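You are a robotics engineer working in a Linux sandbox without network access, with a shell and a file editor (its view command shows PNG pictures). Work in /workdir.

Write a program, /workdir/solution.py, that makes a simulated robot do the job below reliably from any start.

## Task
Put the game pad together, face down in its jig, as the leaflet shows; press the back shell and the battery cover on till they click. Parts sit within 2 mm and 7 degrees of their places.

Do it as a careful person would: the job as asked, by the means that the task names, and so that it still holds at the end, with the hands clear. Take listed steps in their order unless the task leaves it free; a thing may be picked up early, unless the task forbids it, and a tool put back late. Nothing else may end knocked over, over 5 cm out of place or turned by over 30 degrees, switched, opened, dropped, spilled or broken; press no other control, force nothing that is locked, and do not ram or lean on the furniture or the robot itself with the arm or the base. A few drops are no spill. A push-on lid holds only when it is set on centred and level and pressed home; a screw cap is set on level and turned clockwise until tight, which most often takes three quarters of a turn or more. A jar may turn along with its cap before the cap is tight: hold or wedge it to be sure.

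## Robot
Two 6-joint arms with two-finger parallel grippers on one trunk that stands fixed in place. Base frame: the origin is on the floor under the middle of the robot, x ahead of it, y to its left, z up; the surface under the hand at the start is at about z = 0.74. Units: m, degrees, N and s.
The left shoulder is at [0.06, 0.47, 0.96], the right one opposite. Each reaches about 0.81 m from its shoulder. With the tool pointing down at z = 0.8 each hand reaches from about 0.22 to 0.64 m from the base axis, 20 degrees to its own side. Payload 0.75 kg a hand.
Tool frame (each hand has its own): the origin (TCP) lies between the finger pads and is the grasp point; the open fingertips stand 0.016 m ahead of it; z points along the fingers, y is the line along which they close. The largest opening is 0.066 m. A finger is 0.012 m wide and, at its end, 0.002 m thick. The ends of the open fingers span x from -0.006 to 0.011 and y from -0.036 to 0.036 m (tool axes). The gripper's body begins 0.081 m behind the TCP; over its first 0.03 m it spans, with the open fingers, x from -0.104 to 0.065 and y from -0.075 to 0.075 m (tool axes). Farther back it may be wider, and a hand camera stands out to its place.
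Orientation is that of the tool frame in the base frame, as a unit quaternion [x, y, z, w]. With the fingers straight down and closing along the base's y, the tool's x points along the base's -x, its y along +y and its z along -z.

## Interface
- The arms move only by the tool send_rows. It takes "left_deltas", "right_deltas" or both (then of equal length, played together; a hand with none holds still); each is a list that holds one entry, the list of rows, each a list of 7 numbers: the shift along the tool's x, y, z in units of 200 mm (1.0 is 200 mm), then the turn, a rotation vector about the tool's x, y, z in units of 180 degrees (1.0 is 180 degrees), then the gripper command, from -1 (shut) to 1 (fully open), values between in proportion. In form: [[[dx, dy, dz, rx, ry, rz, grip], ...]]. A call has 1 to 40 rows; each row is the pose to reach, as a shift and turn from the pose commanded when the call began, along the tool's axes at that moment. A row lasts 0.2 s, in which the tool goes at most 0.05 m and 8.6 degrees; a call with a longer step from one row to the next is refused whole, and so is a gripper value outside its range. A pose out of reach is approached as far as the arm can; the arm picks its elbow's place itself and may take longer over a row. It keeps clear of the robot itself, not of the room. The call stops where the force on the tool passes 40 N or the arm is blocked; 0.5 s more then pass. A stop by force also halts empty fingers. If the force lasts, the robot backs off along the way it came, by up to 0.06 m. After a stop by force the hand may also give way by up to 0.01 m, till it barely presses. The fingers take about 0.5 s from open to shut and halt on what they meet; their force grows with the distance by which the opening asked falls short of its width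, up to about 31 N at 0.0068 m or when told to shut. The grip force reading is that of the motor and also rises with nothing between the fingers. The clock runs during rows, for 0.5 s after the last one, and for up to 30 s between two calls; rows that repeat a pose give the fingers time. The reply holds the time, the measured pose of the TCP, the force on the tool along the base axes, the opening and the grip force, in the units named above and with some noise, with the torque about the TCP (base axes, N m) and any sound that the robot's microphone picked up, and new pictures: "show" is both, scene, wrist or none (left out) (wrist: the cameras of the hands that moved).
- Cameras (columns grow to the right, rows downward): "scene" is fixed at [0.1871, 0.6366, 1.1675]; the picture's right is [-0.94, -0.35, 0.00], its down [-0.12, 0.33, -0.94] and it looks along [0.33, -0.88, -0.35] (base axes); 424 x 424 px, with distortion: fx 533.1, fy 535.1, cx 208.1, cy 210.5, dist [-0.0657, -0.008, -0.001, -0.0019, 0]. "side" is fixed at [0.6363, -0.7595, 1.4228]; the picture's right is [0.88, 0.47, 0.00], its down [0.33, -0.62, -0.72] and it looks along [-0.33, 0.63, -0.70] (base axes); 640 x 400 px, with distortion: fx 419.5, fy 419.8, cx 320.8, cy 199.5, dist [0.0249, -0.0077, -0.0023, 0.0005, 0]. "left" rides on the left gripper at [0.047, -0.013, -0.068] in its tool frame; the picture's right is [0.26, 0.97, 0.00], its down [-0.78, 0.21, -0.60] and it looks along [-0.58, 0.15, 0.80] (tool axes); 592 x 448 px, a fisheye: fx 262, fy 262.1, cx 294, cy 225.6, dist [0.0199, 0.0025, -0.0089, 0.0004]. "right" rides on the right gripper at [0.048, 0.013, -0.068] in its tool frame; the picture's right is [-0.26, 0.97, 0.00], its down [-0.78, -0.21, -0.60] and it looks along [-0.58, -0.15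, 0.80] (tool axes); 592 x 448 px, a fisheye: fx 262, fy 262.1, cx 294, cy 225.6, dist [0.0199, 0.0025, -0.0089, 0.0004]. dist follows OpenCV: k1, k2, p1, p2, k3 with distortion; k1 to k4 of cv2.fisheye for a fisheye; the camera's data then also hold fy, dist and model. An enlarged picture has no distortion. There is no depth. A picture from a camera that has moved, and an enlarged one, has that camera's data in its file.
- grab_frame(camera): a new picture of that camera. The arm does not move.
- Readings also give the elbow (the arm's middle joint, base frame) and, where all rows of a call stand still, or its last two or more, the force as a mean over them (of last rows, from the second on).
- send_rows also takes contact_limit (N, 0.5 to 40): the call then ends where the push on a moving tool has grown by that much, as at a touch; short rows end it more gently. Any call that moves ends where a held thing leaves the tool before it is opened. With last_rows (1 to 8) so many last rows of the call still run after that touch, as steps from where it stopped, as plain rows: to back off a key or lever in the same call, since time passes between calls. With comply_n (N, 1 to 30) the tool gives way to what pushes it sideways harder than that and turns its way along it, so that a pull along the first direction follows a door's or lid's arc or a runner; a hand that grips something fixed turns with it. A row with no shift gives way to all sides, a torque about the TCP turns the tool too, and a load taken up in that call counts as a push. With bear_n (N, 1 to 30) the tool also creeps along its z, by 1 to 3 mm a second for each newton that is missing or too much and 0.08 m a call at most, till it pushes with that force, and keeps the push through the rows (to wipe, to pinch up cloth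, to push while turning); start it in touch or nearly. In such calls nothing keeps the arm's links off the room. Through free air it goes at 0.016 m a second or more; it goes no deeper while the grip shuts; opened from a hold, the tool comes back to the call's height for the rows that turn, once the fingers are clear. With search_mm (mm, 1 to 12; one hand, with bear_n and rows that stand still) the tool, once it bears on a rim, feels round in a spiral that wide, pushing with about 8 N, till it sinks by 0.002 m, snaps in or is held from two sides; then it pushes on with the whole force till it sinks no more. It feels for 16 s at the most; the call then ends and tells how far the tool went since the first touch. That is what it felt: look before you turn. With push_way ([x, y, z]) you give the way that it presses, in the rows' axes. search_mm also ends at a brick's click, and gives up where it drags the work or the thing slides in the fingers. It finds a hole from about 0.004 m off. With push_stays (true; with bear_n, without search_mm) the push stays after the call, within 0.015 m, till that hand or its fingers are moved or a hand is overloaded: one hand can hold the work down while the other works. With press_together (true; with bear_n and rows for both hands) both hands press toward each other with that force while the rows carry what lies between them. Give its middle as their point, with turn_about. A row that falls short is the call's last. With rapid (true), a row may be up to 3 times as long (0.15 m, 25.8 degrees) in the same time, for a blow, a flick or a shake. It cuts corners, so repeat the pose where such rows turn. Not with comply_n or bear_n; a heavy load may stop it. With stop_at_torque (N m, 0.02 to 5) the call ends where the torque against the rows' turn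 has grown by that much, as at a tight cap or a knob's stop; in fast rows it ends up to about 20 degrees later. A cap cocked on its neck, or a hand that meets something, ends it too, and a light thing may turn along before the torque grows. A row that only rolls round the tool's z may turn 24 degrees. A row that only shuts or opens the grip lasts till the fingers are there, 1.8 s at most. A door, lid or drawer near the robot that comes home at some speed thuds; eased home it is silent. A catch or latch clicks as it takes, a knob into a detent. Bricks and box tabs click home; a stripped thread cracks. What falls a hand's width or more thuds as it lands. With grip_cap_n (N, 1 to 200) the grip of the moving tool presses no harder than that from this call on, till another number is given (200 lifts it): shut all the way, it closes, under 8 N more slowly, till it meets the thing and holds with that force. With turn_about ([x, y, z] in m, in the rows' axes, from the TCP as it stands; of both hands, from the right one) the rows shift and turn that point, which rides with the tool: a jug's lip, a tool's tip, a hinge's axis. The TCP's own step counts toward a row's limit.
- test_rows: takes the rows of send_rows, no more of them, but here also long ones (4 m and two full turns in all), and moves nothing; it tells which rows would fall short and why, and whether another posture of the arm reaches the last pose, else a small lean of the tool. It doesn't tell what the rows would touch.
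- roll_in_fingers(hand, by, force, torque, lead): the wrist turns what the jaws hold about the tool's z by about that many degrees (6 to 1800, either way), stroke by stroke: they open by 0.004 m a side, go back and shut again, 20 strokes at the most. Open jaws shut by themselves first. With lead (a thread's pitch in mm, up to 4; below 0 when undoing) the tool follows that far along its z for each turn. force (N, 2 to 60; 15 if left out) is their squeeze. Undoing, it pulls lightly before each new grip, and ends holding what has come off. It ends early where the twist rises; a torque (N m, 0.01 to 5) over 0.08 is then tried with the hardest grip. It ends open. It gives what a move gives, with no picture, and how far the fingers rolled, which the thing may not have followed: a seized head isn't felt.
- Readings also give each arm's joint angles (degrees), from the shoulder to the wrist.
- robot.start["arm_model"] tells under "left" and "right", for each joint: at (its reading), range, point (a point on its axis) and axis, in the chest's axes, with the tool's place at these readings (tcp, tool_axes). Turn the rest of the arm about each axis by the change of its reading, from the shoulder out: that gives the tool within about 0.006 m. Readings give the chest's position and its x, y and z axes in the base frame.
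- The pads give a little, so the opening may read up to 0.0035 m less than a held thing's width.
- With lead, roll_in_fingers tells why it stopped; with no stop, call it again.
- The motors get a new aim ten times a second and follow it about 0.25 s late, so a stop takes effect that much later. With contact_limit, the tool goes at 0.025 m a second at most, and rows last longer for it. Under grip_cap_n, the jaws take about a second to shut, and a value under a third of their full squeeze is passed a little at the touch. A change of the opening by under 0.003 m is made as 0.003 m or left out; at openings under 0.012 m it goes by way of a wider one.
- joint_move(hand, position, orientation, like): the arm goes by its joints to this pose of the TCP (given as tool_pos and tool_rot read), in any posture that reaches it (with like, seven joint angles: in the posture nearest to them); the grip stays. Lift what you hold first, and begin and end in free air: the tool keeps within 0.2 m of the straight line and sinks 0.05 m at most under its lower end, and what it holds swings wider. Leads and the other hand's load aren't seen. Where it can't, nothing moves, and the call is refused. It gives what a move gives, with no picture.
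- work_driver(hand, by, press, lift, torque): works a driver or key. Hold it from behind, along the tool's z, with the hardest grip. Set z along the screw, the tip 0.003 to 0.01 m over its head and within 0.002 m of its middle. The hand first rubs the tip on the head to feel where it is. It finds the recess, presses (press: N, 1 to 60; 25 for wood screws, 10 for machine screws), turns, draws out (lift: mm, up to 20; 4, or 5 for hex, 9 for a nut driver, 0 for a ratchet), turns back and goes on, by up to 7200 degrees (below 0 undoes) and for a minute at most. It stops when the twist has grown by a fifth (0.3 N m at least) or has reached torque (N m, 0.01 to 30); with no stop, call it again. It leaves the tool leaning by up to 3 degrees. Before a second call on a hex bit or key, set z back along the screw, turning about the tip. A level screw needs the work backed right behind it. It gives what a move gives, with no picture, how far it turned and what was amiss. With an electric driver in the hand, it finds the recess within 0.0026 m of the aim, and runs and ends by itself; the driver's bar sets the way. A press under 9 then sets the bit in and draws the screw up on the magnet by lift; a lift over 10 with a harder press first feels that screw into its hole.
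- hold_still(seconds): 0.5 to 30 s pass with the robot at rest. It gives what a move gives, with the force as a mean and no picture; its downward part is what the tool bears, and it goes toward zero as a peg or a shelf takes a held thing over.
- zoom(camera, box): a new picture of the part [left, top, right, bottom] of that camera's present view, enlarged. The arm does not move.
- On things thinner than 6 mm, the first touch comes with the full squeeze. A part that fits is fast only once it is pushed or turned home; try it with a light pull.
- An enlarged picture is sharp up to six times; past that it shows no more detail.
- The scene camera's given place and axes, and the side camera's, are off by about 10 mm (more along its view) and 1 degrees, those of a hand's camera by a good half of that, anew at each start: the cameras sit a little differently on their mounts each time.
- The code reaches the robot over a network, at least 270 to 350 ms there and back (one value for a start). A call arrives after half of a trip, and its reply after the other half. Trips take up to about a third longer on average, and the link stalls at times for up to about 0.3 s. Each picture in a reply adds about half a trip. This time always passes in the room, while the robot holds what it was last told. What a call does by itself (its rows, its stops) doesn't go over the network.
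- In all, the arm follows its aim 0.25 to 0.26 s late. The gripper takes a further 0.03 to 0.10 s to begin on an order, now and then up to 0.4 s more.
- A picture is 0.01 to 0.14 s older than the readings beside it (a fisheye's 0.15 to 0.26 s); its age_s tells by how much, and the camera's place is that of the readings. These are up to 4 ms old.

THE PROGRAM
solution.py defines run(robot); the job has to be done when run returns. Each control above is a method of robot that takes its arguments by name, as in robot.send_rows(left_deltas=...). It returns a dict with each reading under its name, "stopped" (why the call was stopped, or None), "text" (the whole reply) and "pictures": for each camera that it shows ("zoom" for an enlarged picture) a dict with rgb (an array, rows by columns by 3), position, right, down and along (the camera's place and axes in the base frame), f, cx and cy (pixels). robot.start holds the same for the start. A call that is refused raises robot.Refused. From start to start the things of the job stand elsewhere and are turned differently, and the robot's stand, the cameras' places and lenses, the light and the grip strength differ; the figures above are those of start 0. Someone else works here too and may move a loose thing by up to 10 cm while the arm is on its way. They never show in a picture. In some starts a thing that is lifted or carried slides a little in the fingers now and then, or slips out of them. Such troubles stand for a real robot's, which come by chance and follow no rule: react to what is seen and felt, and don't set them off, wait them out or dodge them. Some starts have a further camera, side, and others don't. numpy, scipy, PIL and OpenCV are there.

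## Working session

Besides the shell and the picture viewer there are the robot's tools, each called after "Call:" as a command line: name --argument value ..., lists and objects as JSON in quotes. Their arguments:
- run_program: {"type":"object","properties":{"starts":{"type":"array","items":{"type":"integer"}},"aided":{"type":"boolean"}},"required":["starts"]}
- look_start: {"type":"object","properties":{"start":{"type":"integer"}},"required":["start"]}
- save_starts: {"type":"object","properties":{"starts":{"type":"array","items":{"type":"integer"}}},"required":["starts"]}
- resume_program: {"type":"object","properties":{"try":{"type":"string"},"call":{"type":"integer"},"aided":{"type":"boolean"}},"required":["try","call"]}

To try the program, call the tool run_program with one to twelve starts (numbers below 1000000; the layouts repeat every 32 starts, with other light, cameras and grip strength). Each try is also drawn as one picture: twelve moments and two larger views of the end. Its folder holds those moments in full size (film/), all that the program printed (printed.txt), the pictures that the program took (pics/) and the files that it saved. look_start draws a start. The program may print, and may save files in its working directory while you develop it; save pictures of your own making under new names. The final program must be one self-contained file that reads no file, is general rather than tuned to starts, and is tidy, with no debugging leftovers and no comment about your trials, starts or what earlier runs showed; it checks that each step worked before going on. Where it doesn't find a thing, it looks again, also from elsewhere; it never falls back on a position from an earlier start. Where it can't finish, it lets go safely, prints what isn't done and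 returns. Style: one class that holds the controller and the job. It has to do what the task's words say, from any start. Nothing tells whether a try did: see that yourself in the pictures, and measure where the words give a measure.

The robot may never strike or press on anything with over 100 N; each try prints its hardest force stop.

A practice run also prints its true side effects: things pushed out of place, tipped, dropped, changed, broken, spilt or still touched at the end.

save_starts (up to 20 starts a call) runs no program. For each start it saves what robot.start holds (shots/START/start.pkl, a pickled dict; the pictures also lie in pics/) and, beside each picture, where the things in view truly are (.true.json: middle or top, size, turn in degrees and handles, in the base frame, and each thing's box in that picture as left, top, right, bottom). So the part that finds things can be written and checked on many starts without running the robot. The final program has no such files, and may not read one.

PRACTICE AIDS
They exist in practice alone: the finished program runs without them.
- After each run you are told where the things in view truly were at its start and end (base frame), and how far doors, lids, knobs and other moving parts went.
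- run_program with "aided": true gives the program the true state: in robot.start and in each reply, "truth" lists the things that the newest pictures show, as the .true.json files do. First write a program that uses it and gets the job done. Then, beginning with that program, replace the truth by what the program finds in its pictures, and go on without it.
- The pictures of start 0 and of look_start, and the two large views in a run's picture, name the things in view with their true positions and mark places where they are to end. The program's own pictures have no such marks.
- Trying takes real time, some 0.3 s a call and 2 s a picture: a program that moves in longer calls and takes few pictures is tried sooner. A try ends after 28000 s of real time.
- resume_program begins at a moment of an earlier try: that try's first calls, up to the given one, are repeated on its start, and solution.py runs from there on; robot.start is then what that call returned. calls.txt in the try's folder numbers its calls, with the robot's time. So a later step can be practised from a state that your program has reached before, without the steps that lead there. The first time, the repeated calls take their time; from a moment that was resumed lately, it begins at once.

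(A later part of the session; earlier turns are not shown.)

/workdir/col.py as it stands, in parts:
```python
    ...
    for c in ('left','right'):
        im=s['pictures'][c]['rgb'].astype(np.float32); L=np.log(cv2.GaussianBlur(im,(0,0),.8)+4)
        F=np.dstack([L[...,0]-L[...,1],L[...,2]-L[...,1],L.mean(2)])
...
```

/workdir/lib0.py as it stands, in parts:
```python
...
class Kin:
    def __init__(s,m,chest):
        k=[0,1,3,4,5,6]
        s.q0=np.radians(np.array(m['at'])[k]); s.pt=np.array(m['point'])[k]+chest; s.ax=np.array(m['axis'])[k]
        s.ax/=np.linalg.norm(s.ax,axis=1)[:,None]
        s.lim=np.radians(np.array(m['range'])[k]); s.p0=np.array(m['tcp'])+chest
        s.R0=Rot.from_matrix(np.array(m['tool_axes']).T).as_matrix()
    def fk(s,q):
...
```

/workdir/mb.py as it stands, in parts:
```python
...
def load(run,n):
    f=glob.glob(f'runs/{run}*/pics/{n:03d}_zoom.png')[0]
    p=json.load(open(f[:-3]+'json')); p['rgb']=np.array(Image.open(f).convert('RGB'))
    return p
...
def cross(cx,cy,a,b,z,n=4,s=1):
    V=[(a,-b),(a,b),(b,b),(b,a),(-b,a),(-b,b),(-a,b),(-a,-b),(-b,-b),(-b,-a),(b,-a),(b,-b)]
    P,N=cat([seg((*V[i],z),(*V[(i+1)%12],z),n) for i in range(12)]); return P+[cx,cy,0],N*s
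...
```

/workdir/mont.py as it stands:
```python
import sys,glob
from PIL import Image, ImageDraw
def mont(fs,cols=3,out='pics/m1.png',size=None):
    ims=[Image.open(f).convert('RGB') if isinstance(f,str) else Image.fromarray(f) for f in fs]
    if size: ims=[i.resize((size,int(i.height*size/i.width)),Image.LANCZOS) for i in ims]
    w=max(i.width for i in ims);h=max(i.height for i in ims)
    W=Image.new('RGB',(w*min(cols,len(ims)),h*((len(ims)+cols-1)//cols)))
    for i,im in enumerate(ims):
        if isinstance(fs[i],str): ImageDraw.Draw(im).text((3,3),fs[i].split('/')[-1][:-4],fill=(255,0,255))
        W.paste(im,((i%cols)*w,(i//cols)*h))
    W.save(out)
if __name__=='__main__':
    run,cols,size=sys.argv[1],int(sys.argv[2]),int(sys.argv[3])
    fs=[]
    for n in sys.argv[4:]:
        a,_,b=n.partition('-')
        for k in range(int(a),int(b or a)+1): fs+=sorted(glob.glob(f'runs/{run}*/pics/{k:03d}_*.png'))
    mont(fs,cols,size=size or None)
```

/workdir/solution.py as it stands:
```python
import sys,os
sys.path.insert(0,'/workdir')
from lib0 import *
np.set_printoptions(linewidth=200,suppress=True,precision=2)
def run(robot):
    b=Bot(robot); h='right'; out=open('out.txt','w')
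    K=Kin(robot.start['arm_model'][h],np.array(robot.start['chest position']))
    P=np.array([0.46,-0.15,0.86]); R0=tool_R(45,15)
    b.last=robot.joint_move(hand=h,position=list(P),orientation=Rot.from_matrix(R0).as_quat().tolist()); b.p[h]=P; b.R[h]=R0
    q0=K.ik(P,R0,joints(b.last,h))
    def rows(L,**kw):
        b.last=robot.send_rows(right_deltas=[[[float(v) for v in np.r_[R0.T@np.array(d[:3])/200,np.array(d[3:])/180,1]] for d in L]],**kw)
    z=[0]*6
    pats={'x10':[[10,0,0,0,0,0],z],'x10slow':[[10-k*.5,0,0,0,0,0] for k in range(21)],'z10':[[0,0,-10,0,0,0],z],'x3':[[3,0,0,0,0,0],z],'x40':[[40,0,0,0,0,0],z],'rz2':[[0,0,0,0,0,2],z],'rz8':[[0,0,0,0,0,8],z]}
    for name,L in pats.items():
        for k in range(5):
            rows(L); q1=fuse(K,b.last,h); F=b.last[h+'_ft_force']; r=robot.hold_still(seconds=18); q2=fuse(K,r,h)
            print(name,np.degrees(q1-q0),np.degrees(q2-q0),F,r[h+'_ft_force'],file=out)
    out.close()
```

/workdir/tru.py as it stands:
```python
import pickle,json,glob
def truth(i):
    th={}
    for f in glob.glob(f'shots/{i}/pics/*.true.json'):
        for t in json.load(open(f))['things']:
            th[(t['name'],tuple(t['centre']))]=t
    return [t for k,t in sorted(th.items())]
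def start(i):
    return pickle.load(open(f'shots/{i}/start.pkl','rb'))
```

```bash
cd /workdir; cat runs/011_start0/solution.py; head -40 runs/011_start0/printed.txt; cat runs/012_start0/out.txt | head -40; cat an7.py; python3 - <<'E'
from tru import *
print(start(0)['text'][:1500])
E
```

```text
import sys,os
sys.path.insert(0,'/workdir')
from lib0 import *
def run(robot):
    b=Bot(robot); log=[]; rng=np.random.default_rng(1)
    h='right';sg=-1
    K=Kin(robot.start['arm_model'][h],np.array(robot.start['chest position']))
    bias=np.zeros(6)
    def band(q):
        r=np.abs(K.fk(q)[2][2])
        return np.radians([0,2.8*r[1],.32,0,.07,0]),np.radians([.16,.55+1.3*r[1],.47,.1,.2,.15])
    def step(qt,var,tag):
        q=fuse(K,b.last,h); m,w=band(qt); d=qt-q
        lead=np.clip(d*var['tau'],-w,w)*var['ws']
        n=max(var['n'],int(np.linalg.norm(K.fk(qt)[0]-K.fk(q)[0])/var['v'])+1)
        Q=[q+lead*.8]+[q+d*(i+1)/n+lead for i in range(n)]+[qt+lead]*var['hold']+[qt]
        rows=[]
        for x in Q:
            p,R,_=K.fk(x-m-bias); rows.append([float(v) for v in np.r_[b.R[h].T@(p-b.p[h])/.2,Rot.from_matrix(b.R[h].T@R).as_rotvec()/np.pi,1]])
        b.last=robot.send_rows(right_deltas=[rows],**var.get('kw',{})); b.p[h],b.R[h]=p,R
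        q2=fuse(K,b.last,h)
        log.append(dict(tag=tag,q=q,qt=qt,q2=q2,bias=bias.copy(),e=(K.fk(q2)[0]-K.fk(qt)[0])*1e3))
        bias[:]+=var['g']*(q2-qt)
    V=[dict(tau=15,ws=1,n=1,v=.006,hold=1,g=.3),dict(tau=15,ws=1,n=1,v=.006,hold=1,g=.3,kw=dict(comply_n=30)),dict(tau=8,ws=1,n=2,v=.003,hold=4,g=.3),dict(tau=15,ws=1,n=1,v=.006,hold=1,g=0.)]
    for P,yaw,tilt in [([0.5,-0.1,0.86],50,20),([0.42,-0.2,0.86],30,0)]:
      for vi,var in enumerate(V):
        R0=tool_R(yaw,tilt); P=np.array(P)
        b.last=robot.joint_move(hand=h,position=list(P),orientation=Rot.from_matrix(R0).as_quat().tolist()); b.p[h]=P; b.R[h]=R0; bias[:]=0
        for i in range(6):
            T=P+rng.uniform(-.005,.005,3)
            qt=K.ik(T,R0,joints(b.last,h))
            for k in range(4): step(qt,var,(vi,k))
            step(K.ik(T-[0,0,.008],R0,qt),var,(vi,4))
    pickle.dump(log,open('log.pkl','wb'))
x10 [-0.22  1.08 -0.31 -0.37  0.45  0.14] [-0.1   1.09  0.08 -0.31  0.33  0.17] [5.1, 3.1, 1.1] [0.3, 1.1, 0.3]
x10 [-0.14  1.19  0.01 -0.28  0.25  0.03] [-0.05  1.15  0.41 -0.19  0.05  0.06] [6.6, 4.6, 2.0] [0.9, 1.1, 0.1]
x10 [-0.13  1.14 -0.12 -0.15  0.37  0.06] [-0.02  1.16  0.22 -0.14  0.2   0.06] [5.0, 4.0, 1.7] [0.2, 0.6, -0.3]
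x10 [-0.11  1.14 -0.23 -0.15  0.36  0.07] [-0.02  1.14  0.3  -0.15  0.07  0.05] [6.1, 3.5, 2.1] [0.4, 1.2, 0.9]
x10 [-0.08  1.23 -0.22 -0.15  0.37  0.08] [ 0.03  1.21  0.25 -0.17  0.19  0.08] [6.5, 3.1, 2.1] [1.0, 0.9, 0.4]
x10slow [-0.06  1.55 -0.1  -0.1   0.46  0.03] [ 0.05  1.39  0.2  -0.2   0.28  0.16] [8.3, 5.6, 0.5] [1.7, 1.4, -0.5]
x10slow [-0.05  1.48 -0.09 -0.11  0.37  0.14] [ 0.07  1.32  0.27 -0.17  0.23  0.16] [7.4, 6.1, 0.2] [2.2, 1.4, -0.6]
x10slow [-0.14  1.57 -0.26 -0.1   0.48  0.04] [-0.02  1.4   0.18 -0.18  0.34  0.07] [7.3, 5.6, 0.7] [2.3, 1.1, -1.1]
x10slow [-0.17  1.61 -0.18 -0.05  0.37 -0.04] [-0.08  1.48  0.12 -0.12  0.25  0.03] [8.1, 5.4, -0.8] [2.7, 1.6, -1.1]
x10slow [-0.11  1.51 -0.2  -0.12  0.37  0.02] [-0.03  1.41  0.12 -0.1   0.26  0.04] [7.1, 4.9, 0.4] [2.0, 1.1, -0.3]
z10 [-0.03  1.38  0.2  -0.16 -0.05  0.04] [-0.01  1.3   0.21 -0.17  0.16  0.07] [0.3, 0.4, -0.5] [0.5, 0.7, -1.5]
z10 [-0.01  1.28  0.31 -0.14 -0.05  0.16] [ 0.06  1.21  0.28 -0.16  0.13  0.15] [0.8, 0.3, -1.1] [1.1, 1.0, -1.2]
z10 [ 0.05  1.23  0.37 -0.16  0.02  0.15] [ 0.05  1.19  0.13 -0.16  0.26  0.16] [-3.6, -1.9, -2.2] [-0.4, 0.2, -0.6]
z10 [ 0.06  1.18  0.23 -0.17  0.09  0.14] [ 0.04  1.12  0.2  -0.16  0.26  0.15] [-1.6, -2.0, -1.5] [0.4, 0.6, -0.4]
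z10 [ 0.03  1.15  0.2  -0.21 -0.24  0.14] [ 0.13  1.13  0.22 -0.19  0.08  0.23] [2.5, 1.5, -0.4] [0.5, -0.8, -0.7]
x3 [ 0.07  1.12  0.18 -0.17  0.28  0.23] [ 0.04  1.12  0.18 -0.17  0.25  0.25] [-4.0, -3.6, -1.3] [0.3, 0.6, -0.5]
x3 [ 0.05  1.13  0.13 -0.18  0.32  0.22] [ 0.07  1.13  0.12 -0.16  0.28  0.26] [-3.1, -1.5, -0.7] [0.4, 0.0, 0.5]
x3 [ 0.04  1.13  0.11 -0.17  0.28  0.25] [ 0.05  1.08  0.17 -0.18  0.35  0.22] [1.2, 2.3, 0.1] [0.3, -0.1, -0.8]
x3 [ 0.05  1.1   0.12 -0.18  0.38  0.22] [ 0.07  1.09  0.14 -0.16  0.28  0.26] [-2.4, -2.4, -0.2] [0.2, 0.7, -0.3]
x3 [ 0.04  1.11  0.09 -0.17  0.26  0.26] [ 0.04  1.17  0.1  -0.17  0.26  0.26] [1.7, 0.3, 0.9] [-0.3, -0.7, 0.7]
x40 [-0.13  3.2  -1.19 -0.1   0.96  0.06] [ 0.04  2.4  -0.58 -0.19  0.67  0.17] [12.5, 9.7, -3.7] [5.4, 4.4, -4.2]
x40 [-0.26  2.99 -0.48 -0.01  0.47 -0.14] [-0.07  2.23  0.17 -0.08  0.17 -0.03] [12.7, 8.8, -4.5] [6.4, 3.5, -1.6]
x40 [-0.18  2.85 -0.49 -0.07  0.55 -0.03] [-0.05  2.14  0.07 -0.13  0.37  0.  ] [12.2, 9.3, -4.5] [5.4, 3.0, -2.7]
x40 [-0.13  2.76 -0.43 -0.07  0.6  -0.05] [ 0.04  1.98  0.3  -0.17  0.28  0.16] [12.3, 8.8, -4.7] [5.2, 3.3, -3.8]
x40 [-0.28  2.87 -0.31 -0.02  0.45 -0.14] [-0.14  2.17  0.34 -0.11  0.06 -0.17] [11.7, 9.7, -4.0] [5.5, 3.2, -3.9]
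rz2 [-0.08  2.11  0.38 -0.27  0.02  0.56] [-0.01  1.74  0.36 -0.25  0.04  0.47] [6.7, 3.9, -3.8] [2.5, 3.0, -2.5]
rz2 [-0.    1.71  0.4  -0.07 -0.07  0.04] [-0.04  1.47  0.5  -0.01 -0.05 -0.05] [4.6, 2.9, -1.8] [2.7, 1.8, -1.3]
rz2 [-0.03  1.46  0.48  0.14  0.15  0.18] [-0.02  1.33  0.39  0.03 -0.02  0.18] [-0.2, -0.4, -1.8] [1.4, 0.8, -0.3]
rz2 [-0.02  1.32  0.38  0.04  0.09  0.28] [-0.04  1.26  0.12  0.11  0.26  0.26] [-3.3, -3.0, -2.1] [0.0, -0.6, -0.3]
rz2 [-0.03  1.23  0.16  0.04  0.23  0.16] [-0.02  1.22  0.22  0.11  0.19 -0.06] [2.0, 1.1, 0.6] [0.4, 1.5, -0.9]
rz8 [-0.02  1.21  0.21 -0.09  0.19  0.43] [-0.04  1.18  0.22 -0.08  0.08  0.36] [-0.3, -0.2, 0.2] [-0.1, 0.0, 0.5]
rz8 [-0.04  1.17  0.23 -0.06  0.05  0.36] [-0.06  1.18  0.19 -0.07  0.15  0.07] [2.9, 3.3, 0.4] [-0.6, -0.8, -1.0]
rz8 [-0.06  1.17  0.19  0.01  0.15  0.55] [-0.05  1.13  0.28  0.09  0.07  0.03] [3.8, 2.0, 0.7] [0.9, 0.1, 0.2]
rz8 [-0.01  1.13  0.27 -0.17  0.07  0.23] [ 0.    1.11  0.18 -0.09  0.05 -0.03] [2.4, 1.2, 0.5] [-0.5, -0.7, 0.0]
rz8 [ 0.01  1.12  0.35  0.01 -0.12  0.07] [-0.04  1.13  0.21  0.05  0.1  -0.23] [0.0, -0.3, -0.1] [-0.6, -0.2, 0.2]
from lib0 import *
import sys,glob
np.set_printoptions(linewidth=200,suppress=True,precision=2)
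log=pickle.load(open(glob.glob(f'runs/{sys.argv[1]}*/log.pkl')[0],'rb'))
for tag in sorted({L['tag'] for L in log}):
    S=[L for L in log if L['tag']==tag]; e=np.array([L['e'] for L in S]); dq=np.degrees([L['q2']-L['qt'] for L in S])
    print(tag,'rms',np.sqrt((e**2).mean(0)),'mean',e.mean(0),'q rms',np.sqrt((dq**2).mean(0)),'mean',dq.mean(0))
time_s: 0.0
left_tool_pos: [0.3535, -0.0131, 0.9556]
left_tool_rot: [0.001, 1.0, 0.006, -0.004]
left_ft_force: [-0.4, 0.4, 0.1]
left_ft_torque: [0.05, 0.03, -0.01]
left_opening: 0.066
left_grip_force: 0.2
left_joint angles: [58.7, 52.6, 0.0, 25.8, 0.1, 102.5, 58.6]
left_elbow: [0.2029, 0.235, 1.095]
right_tool_pos: [0.3313, -0.3771, 1.0139]
right_tool_rot: [-0.001, 1.0, -0.002, -0.003]
right_ft_force: [-0.8, 0.7, -0.7]
right_ft_torque: [-0.04, 0.04, 0.01]
right_opening: 0.066
right_grip_force: 0.1
right_joint angles: [19.0, -12.6, 0.0, 112.6, 0.0, 80.5, 18.9]
right_elbow: [0.0532, -0.4719, 1.2662]
chest position: [-0.0001, 0.0, 0.9601]
chest axes: [[1.0, 0.0, 0.0], [0.0, 1.0, 0.0], [0.0, 0.0, 1.0]]
```

```bash
cd /workdir; python3 - <<'E'
from tru import *
import numpy as np
D={}
for i in range(16):
    T=truth(i); j=[t for t in T if t['name']=='front shell']
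    if not j: continue
    j=np.array(j[0]['centre'])
    for t in T:
        D.setdefault(t['name'],[]).append(np.r_[np.array(t['centre'])-j*[1,1,0],t['size'],t['yaw']])
np.set_printoptions(precision=3,suppress=True,linewidth=200)
for k,v in D.items():
    v=np.array(v); print(f'{k:22s}',len(v),v[:,:3].min(0),v[:,:3].max(0),v[0,3:])
# gaps between loose things
import itertools,cv2
G=[]
for i in range(16):
    T=[t for t in truth(i) if t['name'] in ('back shell','battery cover','battery pack','cream pad button','orange pad button','direction key','start key strip','ribbed rest','front shell')]
    def pts(t):
        L,W=(0.1935,0.079) if t['name']=='front shell' else t['size'][:2]
        return cv2.boxPoints(((t['centre'][0]*1e3,t['centre'][1]*1e3),(L*1e3,W*1e3),t['yaw']))
    for a,b in itertools.permutations(T,2):
        G.append((min(-cv2.pointPolygonTest(pts(b),tuple(map(float,p)),True) for p in pts(a)),i,a['name'],b['name']))
print(sorted(G)[:8])
E
```

```text
Traceback (most recent call last):
  File "<stdin>", line 9, in <module>
KeyError: 'size'
```

```bash
cd /workdir; python3 - <<'E'
from tru import *
import numpy as np
D={}
for i in range(16):
    T=truth(i); j=[t for t in T if t['name']=='front shell']
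    if not j: continue
    j=np.array(j[0]['centre'])
    for t in T:
        if 'size' in t: D.setdefault(t['name'],[]).append(np.r_[np.array(t['centre'])-j*[1,1,0],t['size'],t.get('yaw',0)])
np.set_printoptions(precision=3,suppress=True,linewidth=200)
for k,v in D.items():
    v=np.array(v); print(f'{k:22s}',len(v),v[:,:3].min(0),v[:,:3].max(0),v[0,3:])
import itertools,cv2
G=[]
for i in range(16):
    T=[t for t in truth(i) if t['name'] in ('back shell','battery cover','battery pack','cream pad button','orange pad button','direction key','start key strip','ribbed rest','front shell')]
    def pts(t):
        L,W=(0.1935,0.079) if t['name']=='front shell' else t['size'][:2]
        return cv2.boxPoints(((t['centre'][0]*1e3,t['centre'][1]*1e3),(L*1e3,W*1e3),t['yaw']))
    for a,b in itertools.permutations(T,2):
        G.append((round(min(-cv2.pointPolygonTest(pts(b),tuple(map(float,p)),True) for p in pts(a))),i,a['name'],b['name']))
print(sorted(G)[:8])
E
```

```text
alcohol bottle         7 [-0.1   -0.382  0.783] [-0.1   -0.382  0.783] [  0.034   0.034   0.086 -80.   ]
back shell             14 [-0.073 -0.276  0.749] [ 0.099 -0.143  0.749] [ 0.146  0.058  0.018 78.   ]
battery cover          14 [-0.175 -0.275  0.746] [0.112 0.244 0.746] [  0.05    0.034   0.012 -60.   ]
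battery pack           14 [-0.17  -0.266  0.744] [0.098 0.245 0.744] [ 0.041  0.025  0.009 24.   ]
contact rubber         28 [-0.121  0.144  0.756] [0.045 0.287 0.756] [   0.044    0.044    0.004 -117.   ]
cream pad button       28 [-0.187 -0.28   0.746] [0.146 0.181 0.746] [   0.013    0.013    0.012 -178.   ]
direction key          14 [-0.143 -0.187  0.746] [0.115 0.336 0.746] [   0.031    0.031    0.012 -120.   ]
front shell            14 [0.    0.    0.759] [0.    0.    0.759] [  0.146   0.058   0.018 -90.   ]
orange pad button      28 [-0.184 -0.206  0.746] [0.128 0.162 0.746] [0.013 0.013 0.012 5.   ]
pad circuit board      14 [-0.049  0.186  0.758] [0.104 0.261 0.758] [   0.132    0.046    0.007 -117.   ]
polish bottle          6 [-0.175 -0.382  0.776] [-0.175 -0.382  0.776] [  0.031   0.031   0.072 -95.   ]
ribbed rest            12 [-0.075  0.184  0.747] [0.071 0.238 0.747] [   0.156    0.124    0.014 -117.   ]
start key strip        14 [-0.177 -0.271  0.745] [0.127 0.159 0.745] [ 0.032  0.011  0.01  23.   ]
swab tube              4 [-0.02  -0.381  0.783] [-0.02  -0.381  0.783] [  0.029   0.029   0.086 -85.   ]
yellow plug            6 [0.009 0.447 0.746] [0.009 0.447 0.746] [  0.012   0.012   0.051 -90.   ]
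[(5, 9, 'ribbed rest', 'front shell'), (8, 9, 'front shell', 'ribbed rest'), (11, 5, 'orange pad button', 'front shell'), (11, 15, 'battery cover', 'front shell'), (12, 0, 'orange pad button', 'front shell'), (14, 15, 'front shell', 'battery cover'), (15, 0, 'front shell', 'orange pad button'), (16, 7, 'battery cover', 'front shell')]
```

```bash
mkdir -p /workdir/old && cd /workdir && mv an*.py m_*.py mb.py *.pkl old/ ; cat > core.py <<'E'
"""Put the game pad together in its jig.

Lengths are in millimetres. A pose is a 4 x 4 matrix; a part's frame lies in the middle of its
underside, with x along its length and z up. A hand's frame lies between the ends of its
fingers, with the axes of the tool.
"""
from types import SimpleNamespace as Record

import cv2
import numpy as np
from numpy.linalg import inv, norm
from scipy import ndimage
from scipy.optimize import least_squares
from scipy.spatial import ConvexHull
from scipy.spatial.transform import Rotation


# ---------------------------------------------------------------------------- geometry

def rotation(vector):
    return cv2.Rodrigues(np.array(vector, float))[0]


def pose(position=(0, 0, 0), axes=np.eye(3)):
    matrix = np.eye(4)
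    matrix[:3, :3], matrix[:3, 3] = axes, position
    return matrix


def flat(x=0, y=0, z=0, yaw=0):
    """A level pose, turned by yaw degrees."""
    return pose((x, y, z), rotation((0, 0, np.radians(yaw))))


def downward(position, heading, tilt):
    """A hand pose with the fingers leaning from straight down toward the heading."""
    lean = rotation((0, -np.radians(tilt), 0)) @ np.diag([-1.0, 1.0, -1.0])
    return flat(*position, heading) @ pose(axes=lean)


def step(change):
    """The pose for a small shift and rotation vector."""
    return pose(change[:3], rotation(change[3:]))


def difference(start, end):
    """The shift and rotation vector from start to end, in the axes of start."""
    relative = inv(start) @ end
    return np.r_[relative[:3, 3], Rotation.from_matrix(relative[:3, :3]).as_rotvec()]


def apply(matrix, points):
    return points @ matrix[:3, :3].T + matrix[:3, 3]


def spread(x, y, z, lean, yaw):
    """The covariance of a pose from its standard deviations in millimetres and degrees."""
    return np.diag(np.r_[x, y, z, np.radians([lean, lean, yaw])] ** 2)


def wrap(angle):
    return (angle + np.pi) % (2 * np.pi) - np.pi


def ramp(value, low, high):
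    return np.clip((value - low) / (high - low), 0, 1)


def outline(length, width, radius, z, at=(0, 0), corner_points=9):
    """The points of a level rectangle with round corners."""
    points = []
    for quarter, signs in enumerate([(1, 1), (-1, 1), (-1, -1), (1, -1)]):
        angles = (quarter + np.linspace(0, 1, corner_points)) * np.pi / 2
        centre = np.multiply(signs, (length / 2 - radius, width / 2 - radius)) + at
        points.append(centre + radius * np.c_[np.cos(angles), np.sin(angles)])
    points = np.vstack(points)
    return np.c_[points, np.full(len(points), z)]


def circle(radius, z, at=(0, 0)):
    return outline(2 * radius, 2 * radius, radius, z, at)


def solid(*outlines, hollow=False):
    """The convex body round some outlines. A hollow one hides nothing."""
    points = np.vstack(outlines)
    planes = np.unique(ConvexHull(points).equations.round(5), axis=0)
    return Record(points=points, planes=planes, hollow=hollow)


def block(length, width, radius, bottom, top, at=(0, 0), bevels=(0, 0), corner_points=9, hollow=False):
    """An upright body, bevelled at the bottom and at the top."""
    levels = [(bevels[0], bottom), (0, bottom + bevels[0]), (0, top - bevels[1]), (bevels[1], top)]
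    return solid(*[outline(length - 2 * inset, width - 2 * inset, max(radius - inset, 0.3 * radius), z, at,
                           corner_points) for inset, z in levels], hollow=hollow)


def peg(radius, bottom, top, at=(0, 0), bevels=(0, 0)):
    return block(2 * radius, 2 * radius, radius, bottom, top, at, bevels)


# ---------------------------------------------------------------------------- the parts

PINS = [(-24, -18), (24, -18), (-60, 18), (60, 18)]
CATCHES = [(14, 3, (0, -26)), (14, 3, (0, 26)), (3, 14, (-70, 0)), (3, 14, (70, 0))]
DIAMOND = np.array([(12, 0), (0, 12), (-12, 0), (0, -12)])
CROSS = [(x, y) for a, b in [(1, 0), (0, 1), (-1, 0), (0, -1)]
         for x, y in np.array([(13.88, -4.88), (13.88, 4.88), (4.88, 4.88)]) @ [(a, b), (-b, a)]]


def shapes(d):
    return {
        'front shell': Record(
            size=(146, 58, 19),
            solids=[block(146, 58, 14.1, 14.9, 19, hollow=True)]
            + [solid(circle(1.5, 18.7, at), circle(1.5, d['pin_z'], at), circle(0.6, 28, at)) for at in PINS],
            marks=[circle(5.64, 16, at) for at in DIAMOND + (42, 0)] + [circle(3.87, 16, (x, -6)) for x in (-9, 9)]
            + [np.array([(x - 42, y, 16) for x, y in CROSS])],
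            creases=[outline(142, 54, 12.1, 19)]),
        'button': Record(
            size=(13, 13, 11.5),
            solids=[peg(d['b_R'], d['b_z'], 11.5, bevels=(0, d['b_ct'])), peg(d['b_r'], 0, d['b_z'], bevels=(d['b_cb'], 0))],
            marks=[], creases=[]),
        'key': Record(
            size=(31, 31, 11.5),
            solids=[peg(d['k_R'], d['k_z'], 11.5, bevels=(0, d['k_ct']))]
            + [block(*sides, d['k_cv'], 0, d['k_z'], bevels=(d['k_cb'], 0), corner_points=2) for sides in [(d['k_L'], d['k_W']), (d['k_W'], d['k_L'])]],
            marks=[], creases=[]),
        'strip': Record(
            size=(32, 11, 10),
            solids=[block(d['s_L'], d['s_W'], d['s_r'], d['s_z'], d['s_H'], bevels=(0, d['s_ct']))]
            + [peg(d['s_p'], 0, d['s_z'], (x, 0), bevels=(d['s_cb'], 0)) for x in (-9, 9)],
            marks=[], creases=[]),
        'rubber': Record(
            size=(44, 44, d['r_z']),
            solids=[block(d['r_L'], d['r_L'], d['r_r'], 0, d['r_z'])],
            marks=[circle(d['r_d'], d['r_dz'], at) for at in DIAMOND] + [circle(d['r_h'], d['r_z'], (x, -x)) for x in (-18, 18)],
            creases=[]),
        'board': Record(
            size=(132, 46, d['p_z']),
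            solids=[block(d['p_L'], d['p_W'], d['p_r'], 0, d['p_z'])],
            marks=[circle(d['p_h'], d['p_z'], at) for at in PINS], creases=[]),
        'back shell': Record(
            size=(146, 58, 18),
            solids=[block(146, 58, d['h_r'], 0, d['h_z'], bevels=(0, d['h_ct'])), block(d['h_L'], d['h_W'], d['h_br'], d['h_z'], d['h_H'], hollow=True)],
            marks=[outline(d['h_cl'], d['h_cw'], 0.1, d['h_cz'], (x, 0)) for x in (-d['h_cx'], d['h_cx'])],
            creases=[outline(d['h_l'], d['h_w'], 0.3, d['h_H'])]),
        'battery': Record(
            size=(41, 25, 9),
            solids=[block(d['a_L'], d['a_W'], d['a_cv'], 0, d['a_H'], bevels=(d['a_c'], d['a_c']), corner_points=2)], marks=[], creases=[]),
        'cover': Record(
            size=(50, 34, 12),
            solids=[block(d['c_L'], d['c_W'], d['c_r'], 0, d['c_H'], bevels=(0, d['c_ct']))], marks=[], creases=[]),
    }


DIMS = dict(pin_z=25.5, b_R=6.5, b_z=8.7, b_ct=.5, b_r=5.2, b_cb=.8, k_R=15.5, k_z=9, k_ct=.5, k_cv=.8, k_cb=.8, k_L=27, k_W=9,
            s_L=32, s_W=11, s_r=2.5, s_z=7.7, s_H=10, s_ct=.5, s_p=3.4, s_cb=.8, r_L=44, r_r=5, r_z=2.4, r_d=3, r_dz=3.8, r_h=2,
            p_L=132, p_W=46, p_r=6, p_z=1.8, p_h=2, h_r=14.1, h_z=12, h_ct=.6, h_L=46, h_W=30, h_br=1.5, h_H=18, h_cl=5, h_cw=6,
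            h_cz=12.2, h_cx=6.3, h_l=42, h_w=26, a_L=41, a_W=25, a_cv=1, a_H=9, a_c=.8, c_L=50, c_W=34, c_r=3, c_H=12, c_ct=.6)
SHAPES = shapes(DIMS)

# What each kind of part looks like: its shape and its colour.
KINDS = {
    'front shell': ('front shell', 'teal'), 'direction key': ('key', 'dark'), 'start strip': ('strip', 'dark'),
    'orange button': ('button', 'orange'), 'cream button': ('button', 'cream'), 'rubber': ('rubber', 'white'),
    'board': ('board', 'green'), 'back shell': ('back shell', 'teal'), 'battery': ('battery', 'yellow'),
    'cover': ('cover', 'teal'),
}

TABLE_HEIGHT = 740.0
REST_HEIGHT = 14.0
MAP_CORNER, MAP_SIZE = np.array([200, -560]), (600, 1120)    # the top view: 1 mm a cell, rows along x
JOINTS = [0, 1, 3, 4, 5, 6]                                  # the readings that belong to real joints
FULL_OPENING = 66.0
WRIST_TO_TIPS = 216.0
MAX_REACH = 585.0                                            # from the shoulder to the wrist


class GamePadAssembler:
    """Controls both arms and does the job."""

    def __init__(self, robot):
        self.robot = robot
        self.arms = [self.describe_arm(name) for name in ('left', 'right')]
        self.table = TABLE_HEIGHT
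        self.shell = None       # the front shell's record, as for a part
        self.parts = []
        self.sightings = []     # (arm, joint angles, pose of the shell in the camera's frame)
        self.clutter = None     # how high things beside the free table may stand, per map cell

    # ------------------------------------------------------------------------ kinematics

    def describe_arm(self, name):
        start = self.robot.start
        model, chest = start['arm_model'][name], np.array(start['chest position'])
        axes = np.array(model['axis'])[JOINTS]
        points = (np.array(model['point'])[JOINTS] + chest) * 1000
        arm = Record(
            name=name, side=1 if name == 'left' else -1, axes=axes / norm(axes, axis=1)[:, None], points=points,
            shoulder=points[1], zero=np.radians(model['at'])[JOINTS], limits=np.radians(model['range'])[JOINTS],
            home=pose((model['tcp'] + chest) * 1000, Rotation.from_matrix(np.transpose(model['tool_axes'])).as_matrix()),
            aim=None, grip=FULL_OPENING, bias=np.zeros(6), slack=np.zeros(6), errors=np.zeros(12), white=None)
        self.read(arm, start)
        arm.mount = inv(self.forward(arm, arm.q)[0]) @ self.reported_pose(start['pictures'][name])
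        arm.tips = inv(arm.mount) @ flat(3, 0, 16)
        return arm

    @staticmethod
    def forward(arm, q):
        """The tool's pose and Jacobian at the given joint readings."""
        chain, axes, points = np.eye(4), [], []
        for axis, point, angle in zip(arm.axes, arm.points, q - arm.zero):
            axes.append(chain[:3, :3] @ axis)
            points.append(apply(chain, point))
            turn = rotation(axis * angle)
            chain = chain @ pose(point - turn @ point, turn)
        tool = chain @ arm.home
        return tool, np.vstack([np.cross(axes, tool[:3, 3] - points).T, np.transpose(axes)])

    def tool_error(self, arm, q, goal):
        tool, jacobian = self.forward(arm, q)
        turn = Rotation.from_matrix(goal[:3, :3] @ tool[:3, :3].T).as_rotvec()
        return np.r_[goal[:3, 3] - tool[:3, 3], turn], jacobian

    def inverse(self, arm, goal, q):
        for _ in range(30):
            error, jacobian = self.tool_error(arm, q, goal)
            if norm(error[:3]) < 0.005 and norm(error[3:]) < 2e-5:
                return q
            change = np.linalg.lstsq(jacobian, error, rcond=1e-6)[0]
            q = q + change * min(1, 0.2 / np.abs(change).max())
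        raise RuntimeError('a pose is out of reach')

    def camera_pose(self, arm, q, errors=None):
        """Where the hand camera truly is, given the errors of the joints' zeros and of its mount."""
        errors = arm.errors if errors is None else errors
        return self.forward(arm, q + errors[:6])[0] @ arm.mount @ step(errors[6:])

    def hand_pose(self, arm):
        return self.camera_pose(arm, arm.q) @ arm.tips

    def joints_for(self, arm, hand, near):
        tool = hand @ inv(arm.mount @ step(arm.errors[6:]) @ arm.tips)
        q = self.inverse(arm, tool, near + arm.errors[:6]) - arm.errors[:6]
        if (q < arm.limits[:, 0]).any() or (q > arm.limits[:, 1]).any():
            raise RuntimeError('a pose is beyond the range of a joint')
        return q

    @staticmethod
    def reach(arm, hands):
        """How far the wrist is from the shoulder at these hand poses."""
        return norm(hands[..., :3, 3] - WRIST_TO_TIPS * hands[..., :3, 2] - arm.shoulder, axis=-1)

    @staticmethod
    def bearings(arm, hands):
        """The direction from the shoulder to the hand, and the hand's heading from that direction."""
        azimuth = np.arctan2(hands[..., 1, 3] - arm.shoulder[1], hands[..., 0, 3] - arm.shoulder[0])
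        return azimuth, wrap(np.arctan2(-hands[..., 0, 1], hands[..., 1, 1]) - azimuth)

    # ------------------------------------------------------------------------ motion

    def read(self, arm, reply):
        """Take the arm's state from a reply. The joint and tool readings together beat their rounding."""
        q = np.radians(reply[f'{arm.name}_joint angles'])[JOINTS]
        tool = pose(np.multiply(reply[f'{arm.name}_tool_pos'], 1000),
                    Rotation.from_quat(reply[f'{arm.name}_tool_rot']).as_matrix())
        error, jacobian = self.tool_error(arm, q, tool)
        weights = 1 / np.repeat([0.1, 7e-4], 3)
        system = np.vstack([jacobian * weights[:, None], np.eye(6) / 5.5e-4])
        arm.q = q + np.linalg.lstsq(system, np.r_[error * weights, np.zeros(6)], rcond=None)[0]
        arm.opening = reply[f'{arm.name}_opening'] * 1000

    def dead_band(self, arm, q):
        """How far each joint sags from its aim, and how far the aim must lead to overcome its friction."""
        lever = norm((self.forward(arm, q)[0][:3, 3] - arm.shoulder)[:2]) / 1000
        sag = np.radians([0, 2.8 * lever, 0.32, 0, 0.07, 0]) + arm.bias
        return sag, np.radians([0.16, 0.55 + 1.3 * lever, 0.47, 0.1, 0.2, 0.15]) + arm.slack

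    def take_aim(self, arm):
        """Command the arm to stay where it is, so that the commanded pose is known."""
        arm.aim = self.forward(arm, arm.q - self.dead_band(arm, arm.q)[0])[0]
        self.read(arm, self.robot.joint_move(hand=arm.name, position=(arm.aim[:3, 3] / 1000).tolist(),
                                             orientation=Rotation.from_matrix(arm.aim[:3, :3]).as_quat().tolist()))

    def send(self, arm, aims, **options):
        """Play the tool poses as rows. Returns the last reply; a stop drops the rows after it."""
        rows = []
        for aim in aims:
            last = rows[-1] if rows else arm.aim
            change = difference(last, aim)
            count = int(max(norm(change[:3]) / 45, norm(change[3:]) / 0.14)) + 1
            rows += [last @ step(change * (i + 1) / count) for i in range(count)]
        for batch in np.array_split(rows, -(-len(rows) // 40)):
            deltas = [[*(difference(arm.aim, row) / np.repeat([200, np.pi], 3)).tolist(),
                       2 * float(arm.grip) / FULL_OPENING - 1] for row in batch]
            reply = self.robot.send_rows(**{f'{arm.name}_deltas': [deltas]}, **options)
            self.read(arm, reply)
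            arm.aim = batch[-1]
            if reply['stopped']:
                self.take_aim(arm)
                break
        return reply

    def route(self, arm, waypoints, pace):
        """Joint angles along straight lines through the hand poses, at most pace apart."""
        path, start = [arm.q], self.hand_pose(arm)
        for end in waypoints:
            swing = sum(self.bearings(arm, end)) - sum(self.bearings(arm, start))
            lean = difference(start, pose(axes=rotation((0, 0, -swing))) @ end)[3:]
            shift = end[:3, 3] - start[:3, 3]
            count = int(1.5 * max(norm(shift) / pace, abs(swing) / 0.12, norm(lean) / 0.09)) + 1
            for share in (1 - np.cos(np.linspace(0, np.pi, count + 1)[1:])) / 2:
                axes = rotation((0, 0, swing * share)) @ start[:3, :3] @ rotation(lean * share)
                path.append(self.joints_for(arm, pose(start[:3, 3] + shift * share, axes), path[-1]))
            start = end
        return path

    def move(self, arm, *waypoints, pace=35, touching=False):
        """Move the hand through the poses.

        The aim leads each joint by its friction. At the end it goes to the middle of the dead
        band, where the joint does not creep. Free moves also refine the dead band's model.
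        """
        path = self.route(arm, waypoints, pace)
        aims, lead = [], np.zeros(6)
        for before, q in zip(path, path[1:]):
            sag, band = self.dead_band(arm, q)
            lead = np.clip(lead + 15 * (q - before), -band, band)
            if not aims:
                aims.append(before - sag + 0.8 * lead)
            aims.append(q - sag + lead)
        aims += [aims[-1], path[-1] - sag]
        reply = self.send(arm, [self.forward(arm, q)[0] for q in aims])
        if not touching and not reply['stopped']:
            miss = np.clip(arm.q - path[-1], -0.006, 0.006)
            arm.bias += 0.15 * miss
            arm.slack = np.clip(arm.slack - 0.05 * miss * lead / band, -0.001, 0.003)
        return reply

    def travel(self, arm, goal, height):
        """Go to a pose, crossing the table with the fingertips at least that far above it."""
        start = self.hand_pose(arm)
        ends = [flat(z=max(0, self.table + height - end[2, 3])) @ end for end in (start, goal)]
        return self.move(arm, *ends, goal)

    def set_grip(self, arm, opening, **options):
        arm.grip = float(np.clip(opening, 0, FULL_OPENING))
        self.send(arm, [arm.aim], **options)

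    def park(self, arm):
        self.travel(arm, downward((310, arm.side * 330, self.table + 190), 0, 0), 130)

    # ------------------------------------------------------------------------ pictures

    @staticmethod
    def reported_pose(picture):
        axes = Rotation.from_matrix(np.transpose([picture['right'], picture['down'], picture['along']]))
        return pose(np.multiply(picture['position'], 1000), axes.as_matrix())

    def photograph(self, arm, points=None):
        """A picture from the hand camera: the whole view, or enlarged round the given points."""
        if points is None:
            picture = self.robot.grab_frame(camera=arm.name)['pictures'][arm.name]
        else:
            wide = self.robot.start['pictures'][arm.name]
            height, width = wide['rgb'].shape[:2]
            pixels = self.project(Record(lens=wide), apply(inv(self.camera_pose(arm, arm.q)), points))
            low, high = np.clip([pixels.min(0), pixels.max(0)], (60, 0), (width - 60, height))
            half = np.clip((high - low).max() / 2, 50, height / 2 - 20)
            centre = np.clip((low + high) / 2, half, np.subtract((width, height), half))
            box = [int(value) for value in np.r_[centre - half, centre + half]]
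            picture = self.robot.zoom(camera=arm.name, box=box)['pictures']['zoom']
        arm.q = self.inverse(arm, self.reported_pose(picture) @ inv(arm.mount), arm.q)
        return Record(arm=arm, q=arm.q, opening=arm.opening, lens=picture, rgb=picture['rgb'].astype(np.float32))

    @staticmethod
    def project(view, points):
        """The pixels of points that are given in the camera's frame."""
        lens = view.lens
        if lens.get('model') == 'fisheye':
            radius = np.maximum(norm(points[..., :2], axis=-1), 1e-9)
            angle = np.arctan2(radius, points[..., 2])
            scale = angle * np.polyval([*lens['dist'][::-1], 1], angle ** 2) / radius
        else:
            scale = 1 / np.maximum(points[..., 2], 1e-3)
        return points[..., :2] * scale[..., None] * lens['f'] + (lens['cx'], lens['cy'])

    @staticmethod
    def sample(image, pixels, border=cv2.BORDER_REPLICATE):
        return cv2.remap(image, pixels.astype(np.float32), None, cv2.INTER_LINEAR, borderMode=border)

    @staticmethod
    def tints(rgb):
        """The logarithms of red over green, of blue over green and of the brightness."""
        levels = np.log(cv2.GaussianBlur(rgb, (0, 0), 1.0) + 4)
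        return np.dstack([levels[..., 0] - levels[..., 1], levels[..., 2] - levels[..., 1], levels.mean(2)])

    @staticmethod
    def commonest_tint(tints):
        """The tint that prevails among the bright pixels, which is the table's."""
        bright = tints[tints[:, 2] > np.percentile(tints[:, 2], 90) - 0.6]
        tint = np.median(bright, axis=0)
        for _ in range(5):
            tint = np.median(bright[norm(bright[:, :2] - tint[:2], axis=1) < 0.06], axis=0)
        return tint

    @staticmethod
    def colour_map(tints, colour):
        """How well each pixel matches a colour, from 0 to 1. The tints are relative to the table's."""
        red, blue, light = np.moveaxis(tints, 2, 0)
        warm = red - blue
        return {
            'table': lambda: ramp(np.hypot(red, blue), 0.05, 0.03) * ramp(light, -0.7, -0.5),
            'teal': lambda: ramp(red, -0.12, -0.25) * ramp(blue, -0.18, -0.08),
            'green': lambda: ramp(red, -0.08, -0.22) * ramp(blue, -0.08, -0.16),
            'orange': lambda: ramp(red, 0.22, 0.35) * ramp(red + 0.7 * blue, 0.04, 0.1),
            'yellow': lambda: ramp(blue, -0.4, -0.55) * ramp(red + 0.7 * blue, -0.08, -0.18),
            'cream': lambda: ramp(warm, 0.11, 0.17) * ramp(warm, 0.45, 0.35) * ramp(red, 0.01, 0.05),
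            'white': lambda: ramp(red, 0.015, 0.035) * ramp(warm, 0.25, 0.15) * ramp(light, -0.5, -0.3),
            'dark': lambda: ramp(light, -0.28, -0.42) * ramp(red, -0.14, -0.05) * ramp(warm, 0.35, 0.2),
        }[colour]().astype(np.float32)

    # ------------------------------------------------------------------------ fitting shapes to pictures

    @staticmethod
    def fingers(opening, length=60, margin=0.0):
        """The ends of both fingers, as bodies in the hand's frame."""
        corners = []
        for back in (-margin, length):
            near, far = 5.03 + 0.194 * back + margin, -5.03 - 0.342 * back - margin
            inner = opening / 2 - 0.08 + 0.095 * back - margin
            outer = opening / 2 + 1.42 + 0.459 * back + margin
            corners += [(x, y, -back) for x in (near, far) for y in (inner, outer)]
        return [solid(np.multiply(corners, (1, side, 1))) for side in (1, -1)]

    @staticmethod
    def hidden(body, eye, points, behind=False):
        """Which points the body hides from the eye; with behind, also those that it stands behind."""
        normals, offsets = body.planes[:, :3], body.planes[:, 3] + 0.05
        slopes = (points - eye) @ normals.T
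        crossings = -(normals @ eye + offsets) / np.where(np.abs(slopes) < 1e-9, 1e-9, slopes)
        enter = np.where(slopes < 0, crossings, 0).max(1)
        leave = np.where(slopes >= 0, crossings, np.inf).min(1)
        return enter < (leave if behind else np.minimum(leave, 1))

    def visible_edges(self, view, shape, placed, obstacles):
        """Points on the shape's edges that the camera sees at that pose in its frame.

        Returns the points, their pixels, the edges' normals in the picture (pointing away from
        the part's colour) and their types: 0 for an outline, 1 for a mark, 2 for a crease.
        """
        eye = inv(placed)[:3, 3]
        loops = []
        for body in shape.solids:
            shadow = (body.points - eye)[:, :2] / np.abs(eye[2] - body.points[:, 2:]).clip(1)
            loops.append((body.points[cv2.convexHull(shadow.astype(np.float32), returnPoints=False)[:, 0]], 0))
        loops += [(loop[::-1], 1) for loop in shape.marks] + [(loop, 2) for loop in shape.creases]
        points, ahead, types = [], [], []
        for loop, kind in loops:
            loop = np.vstack([loop, loop[:1]])
            along = np.r_[0, np.cumsum(norm(np.diff(loop, axis=0), axis=1))]
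            places = np.linspace(0.03, along[-1], int(np.clip(along[-1] / 0.8, 12, 200)), endpoint=False)
            for target, offset in ((points, 0), (ahead, 0.02)):
                target.append(np.transpose([np.interp(places + offset, along, column) for column in loop.T]))
            types.append(np.full(len(places), kind))
        points, ahead, types = np.vstack(points), np.vstack(ahead), np.concatenate(types)
        in_camera = apply(placed, points)
        pixels = self.project(view, in_camera)
        tangents = (self.project(view, apply(placed, ahead)) - pixels) * np.sign(eye[2])
        normals = tangents[:, ::-1] * (-1, 1) / norm(tangents, axis=1)[:, None].clip(1e-9)
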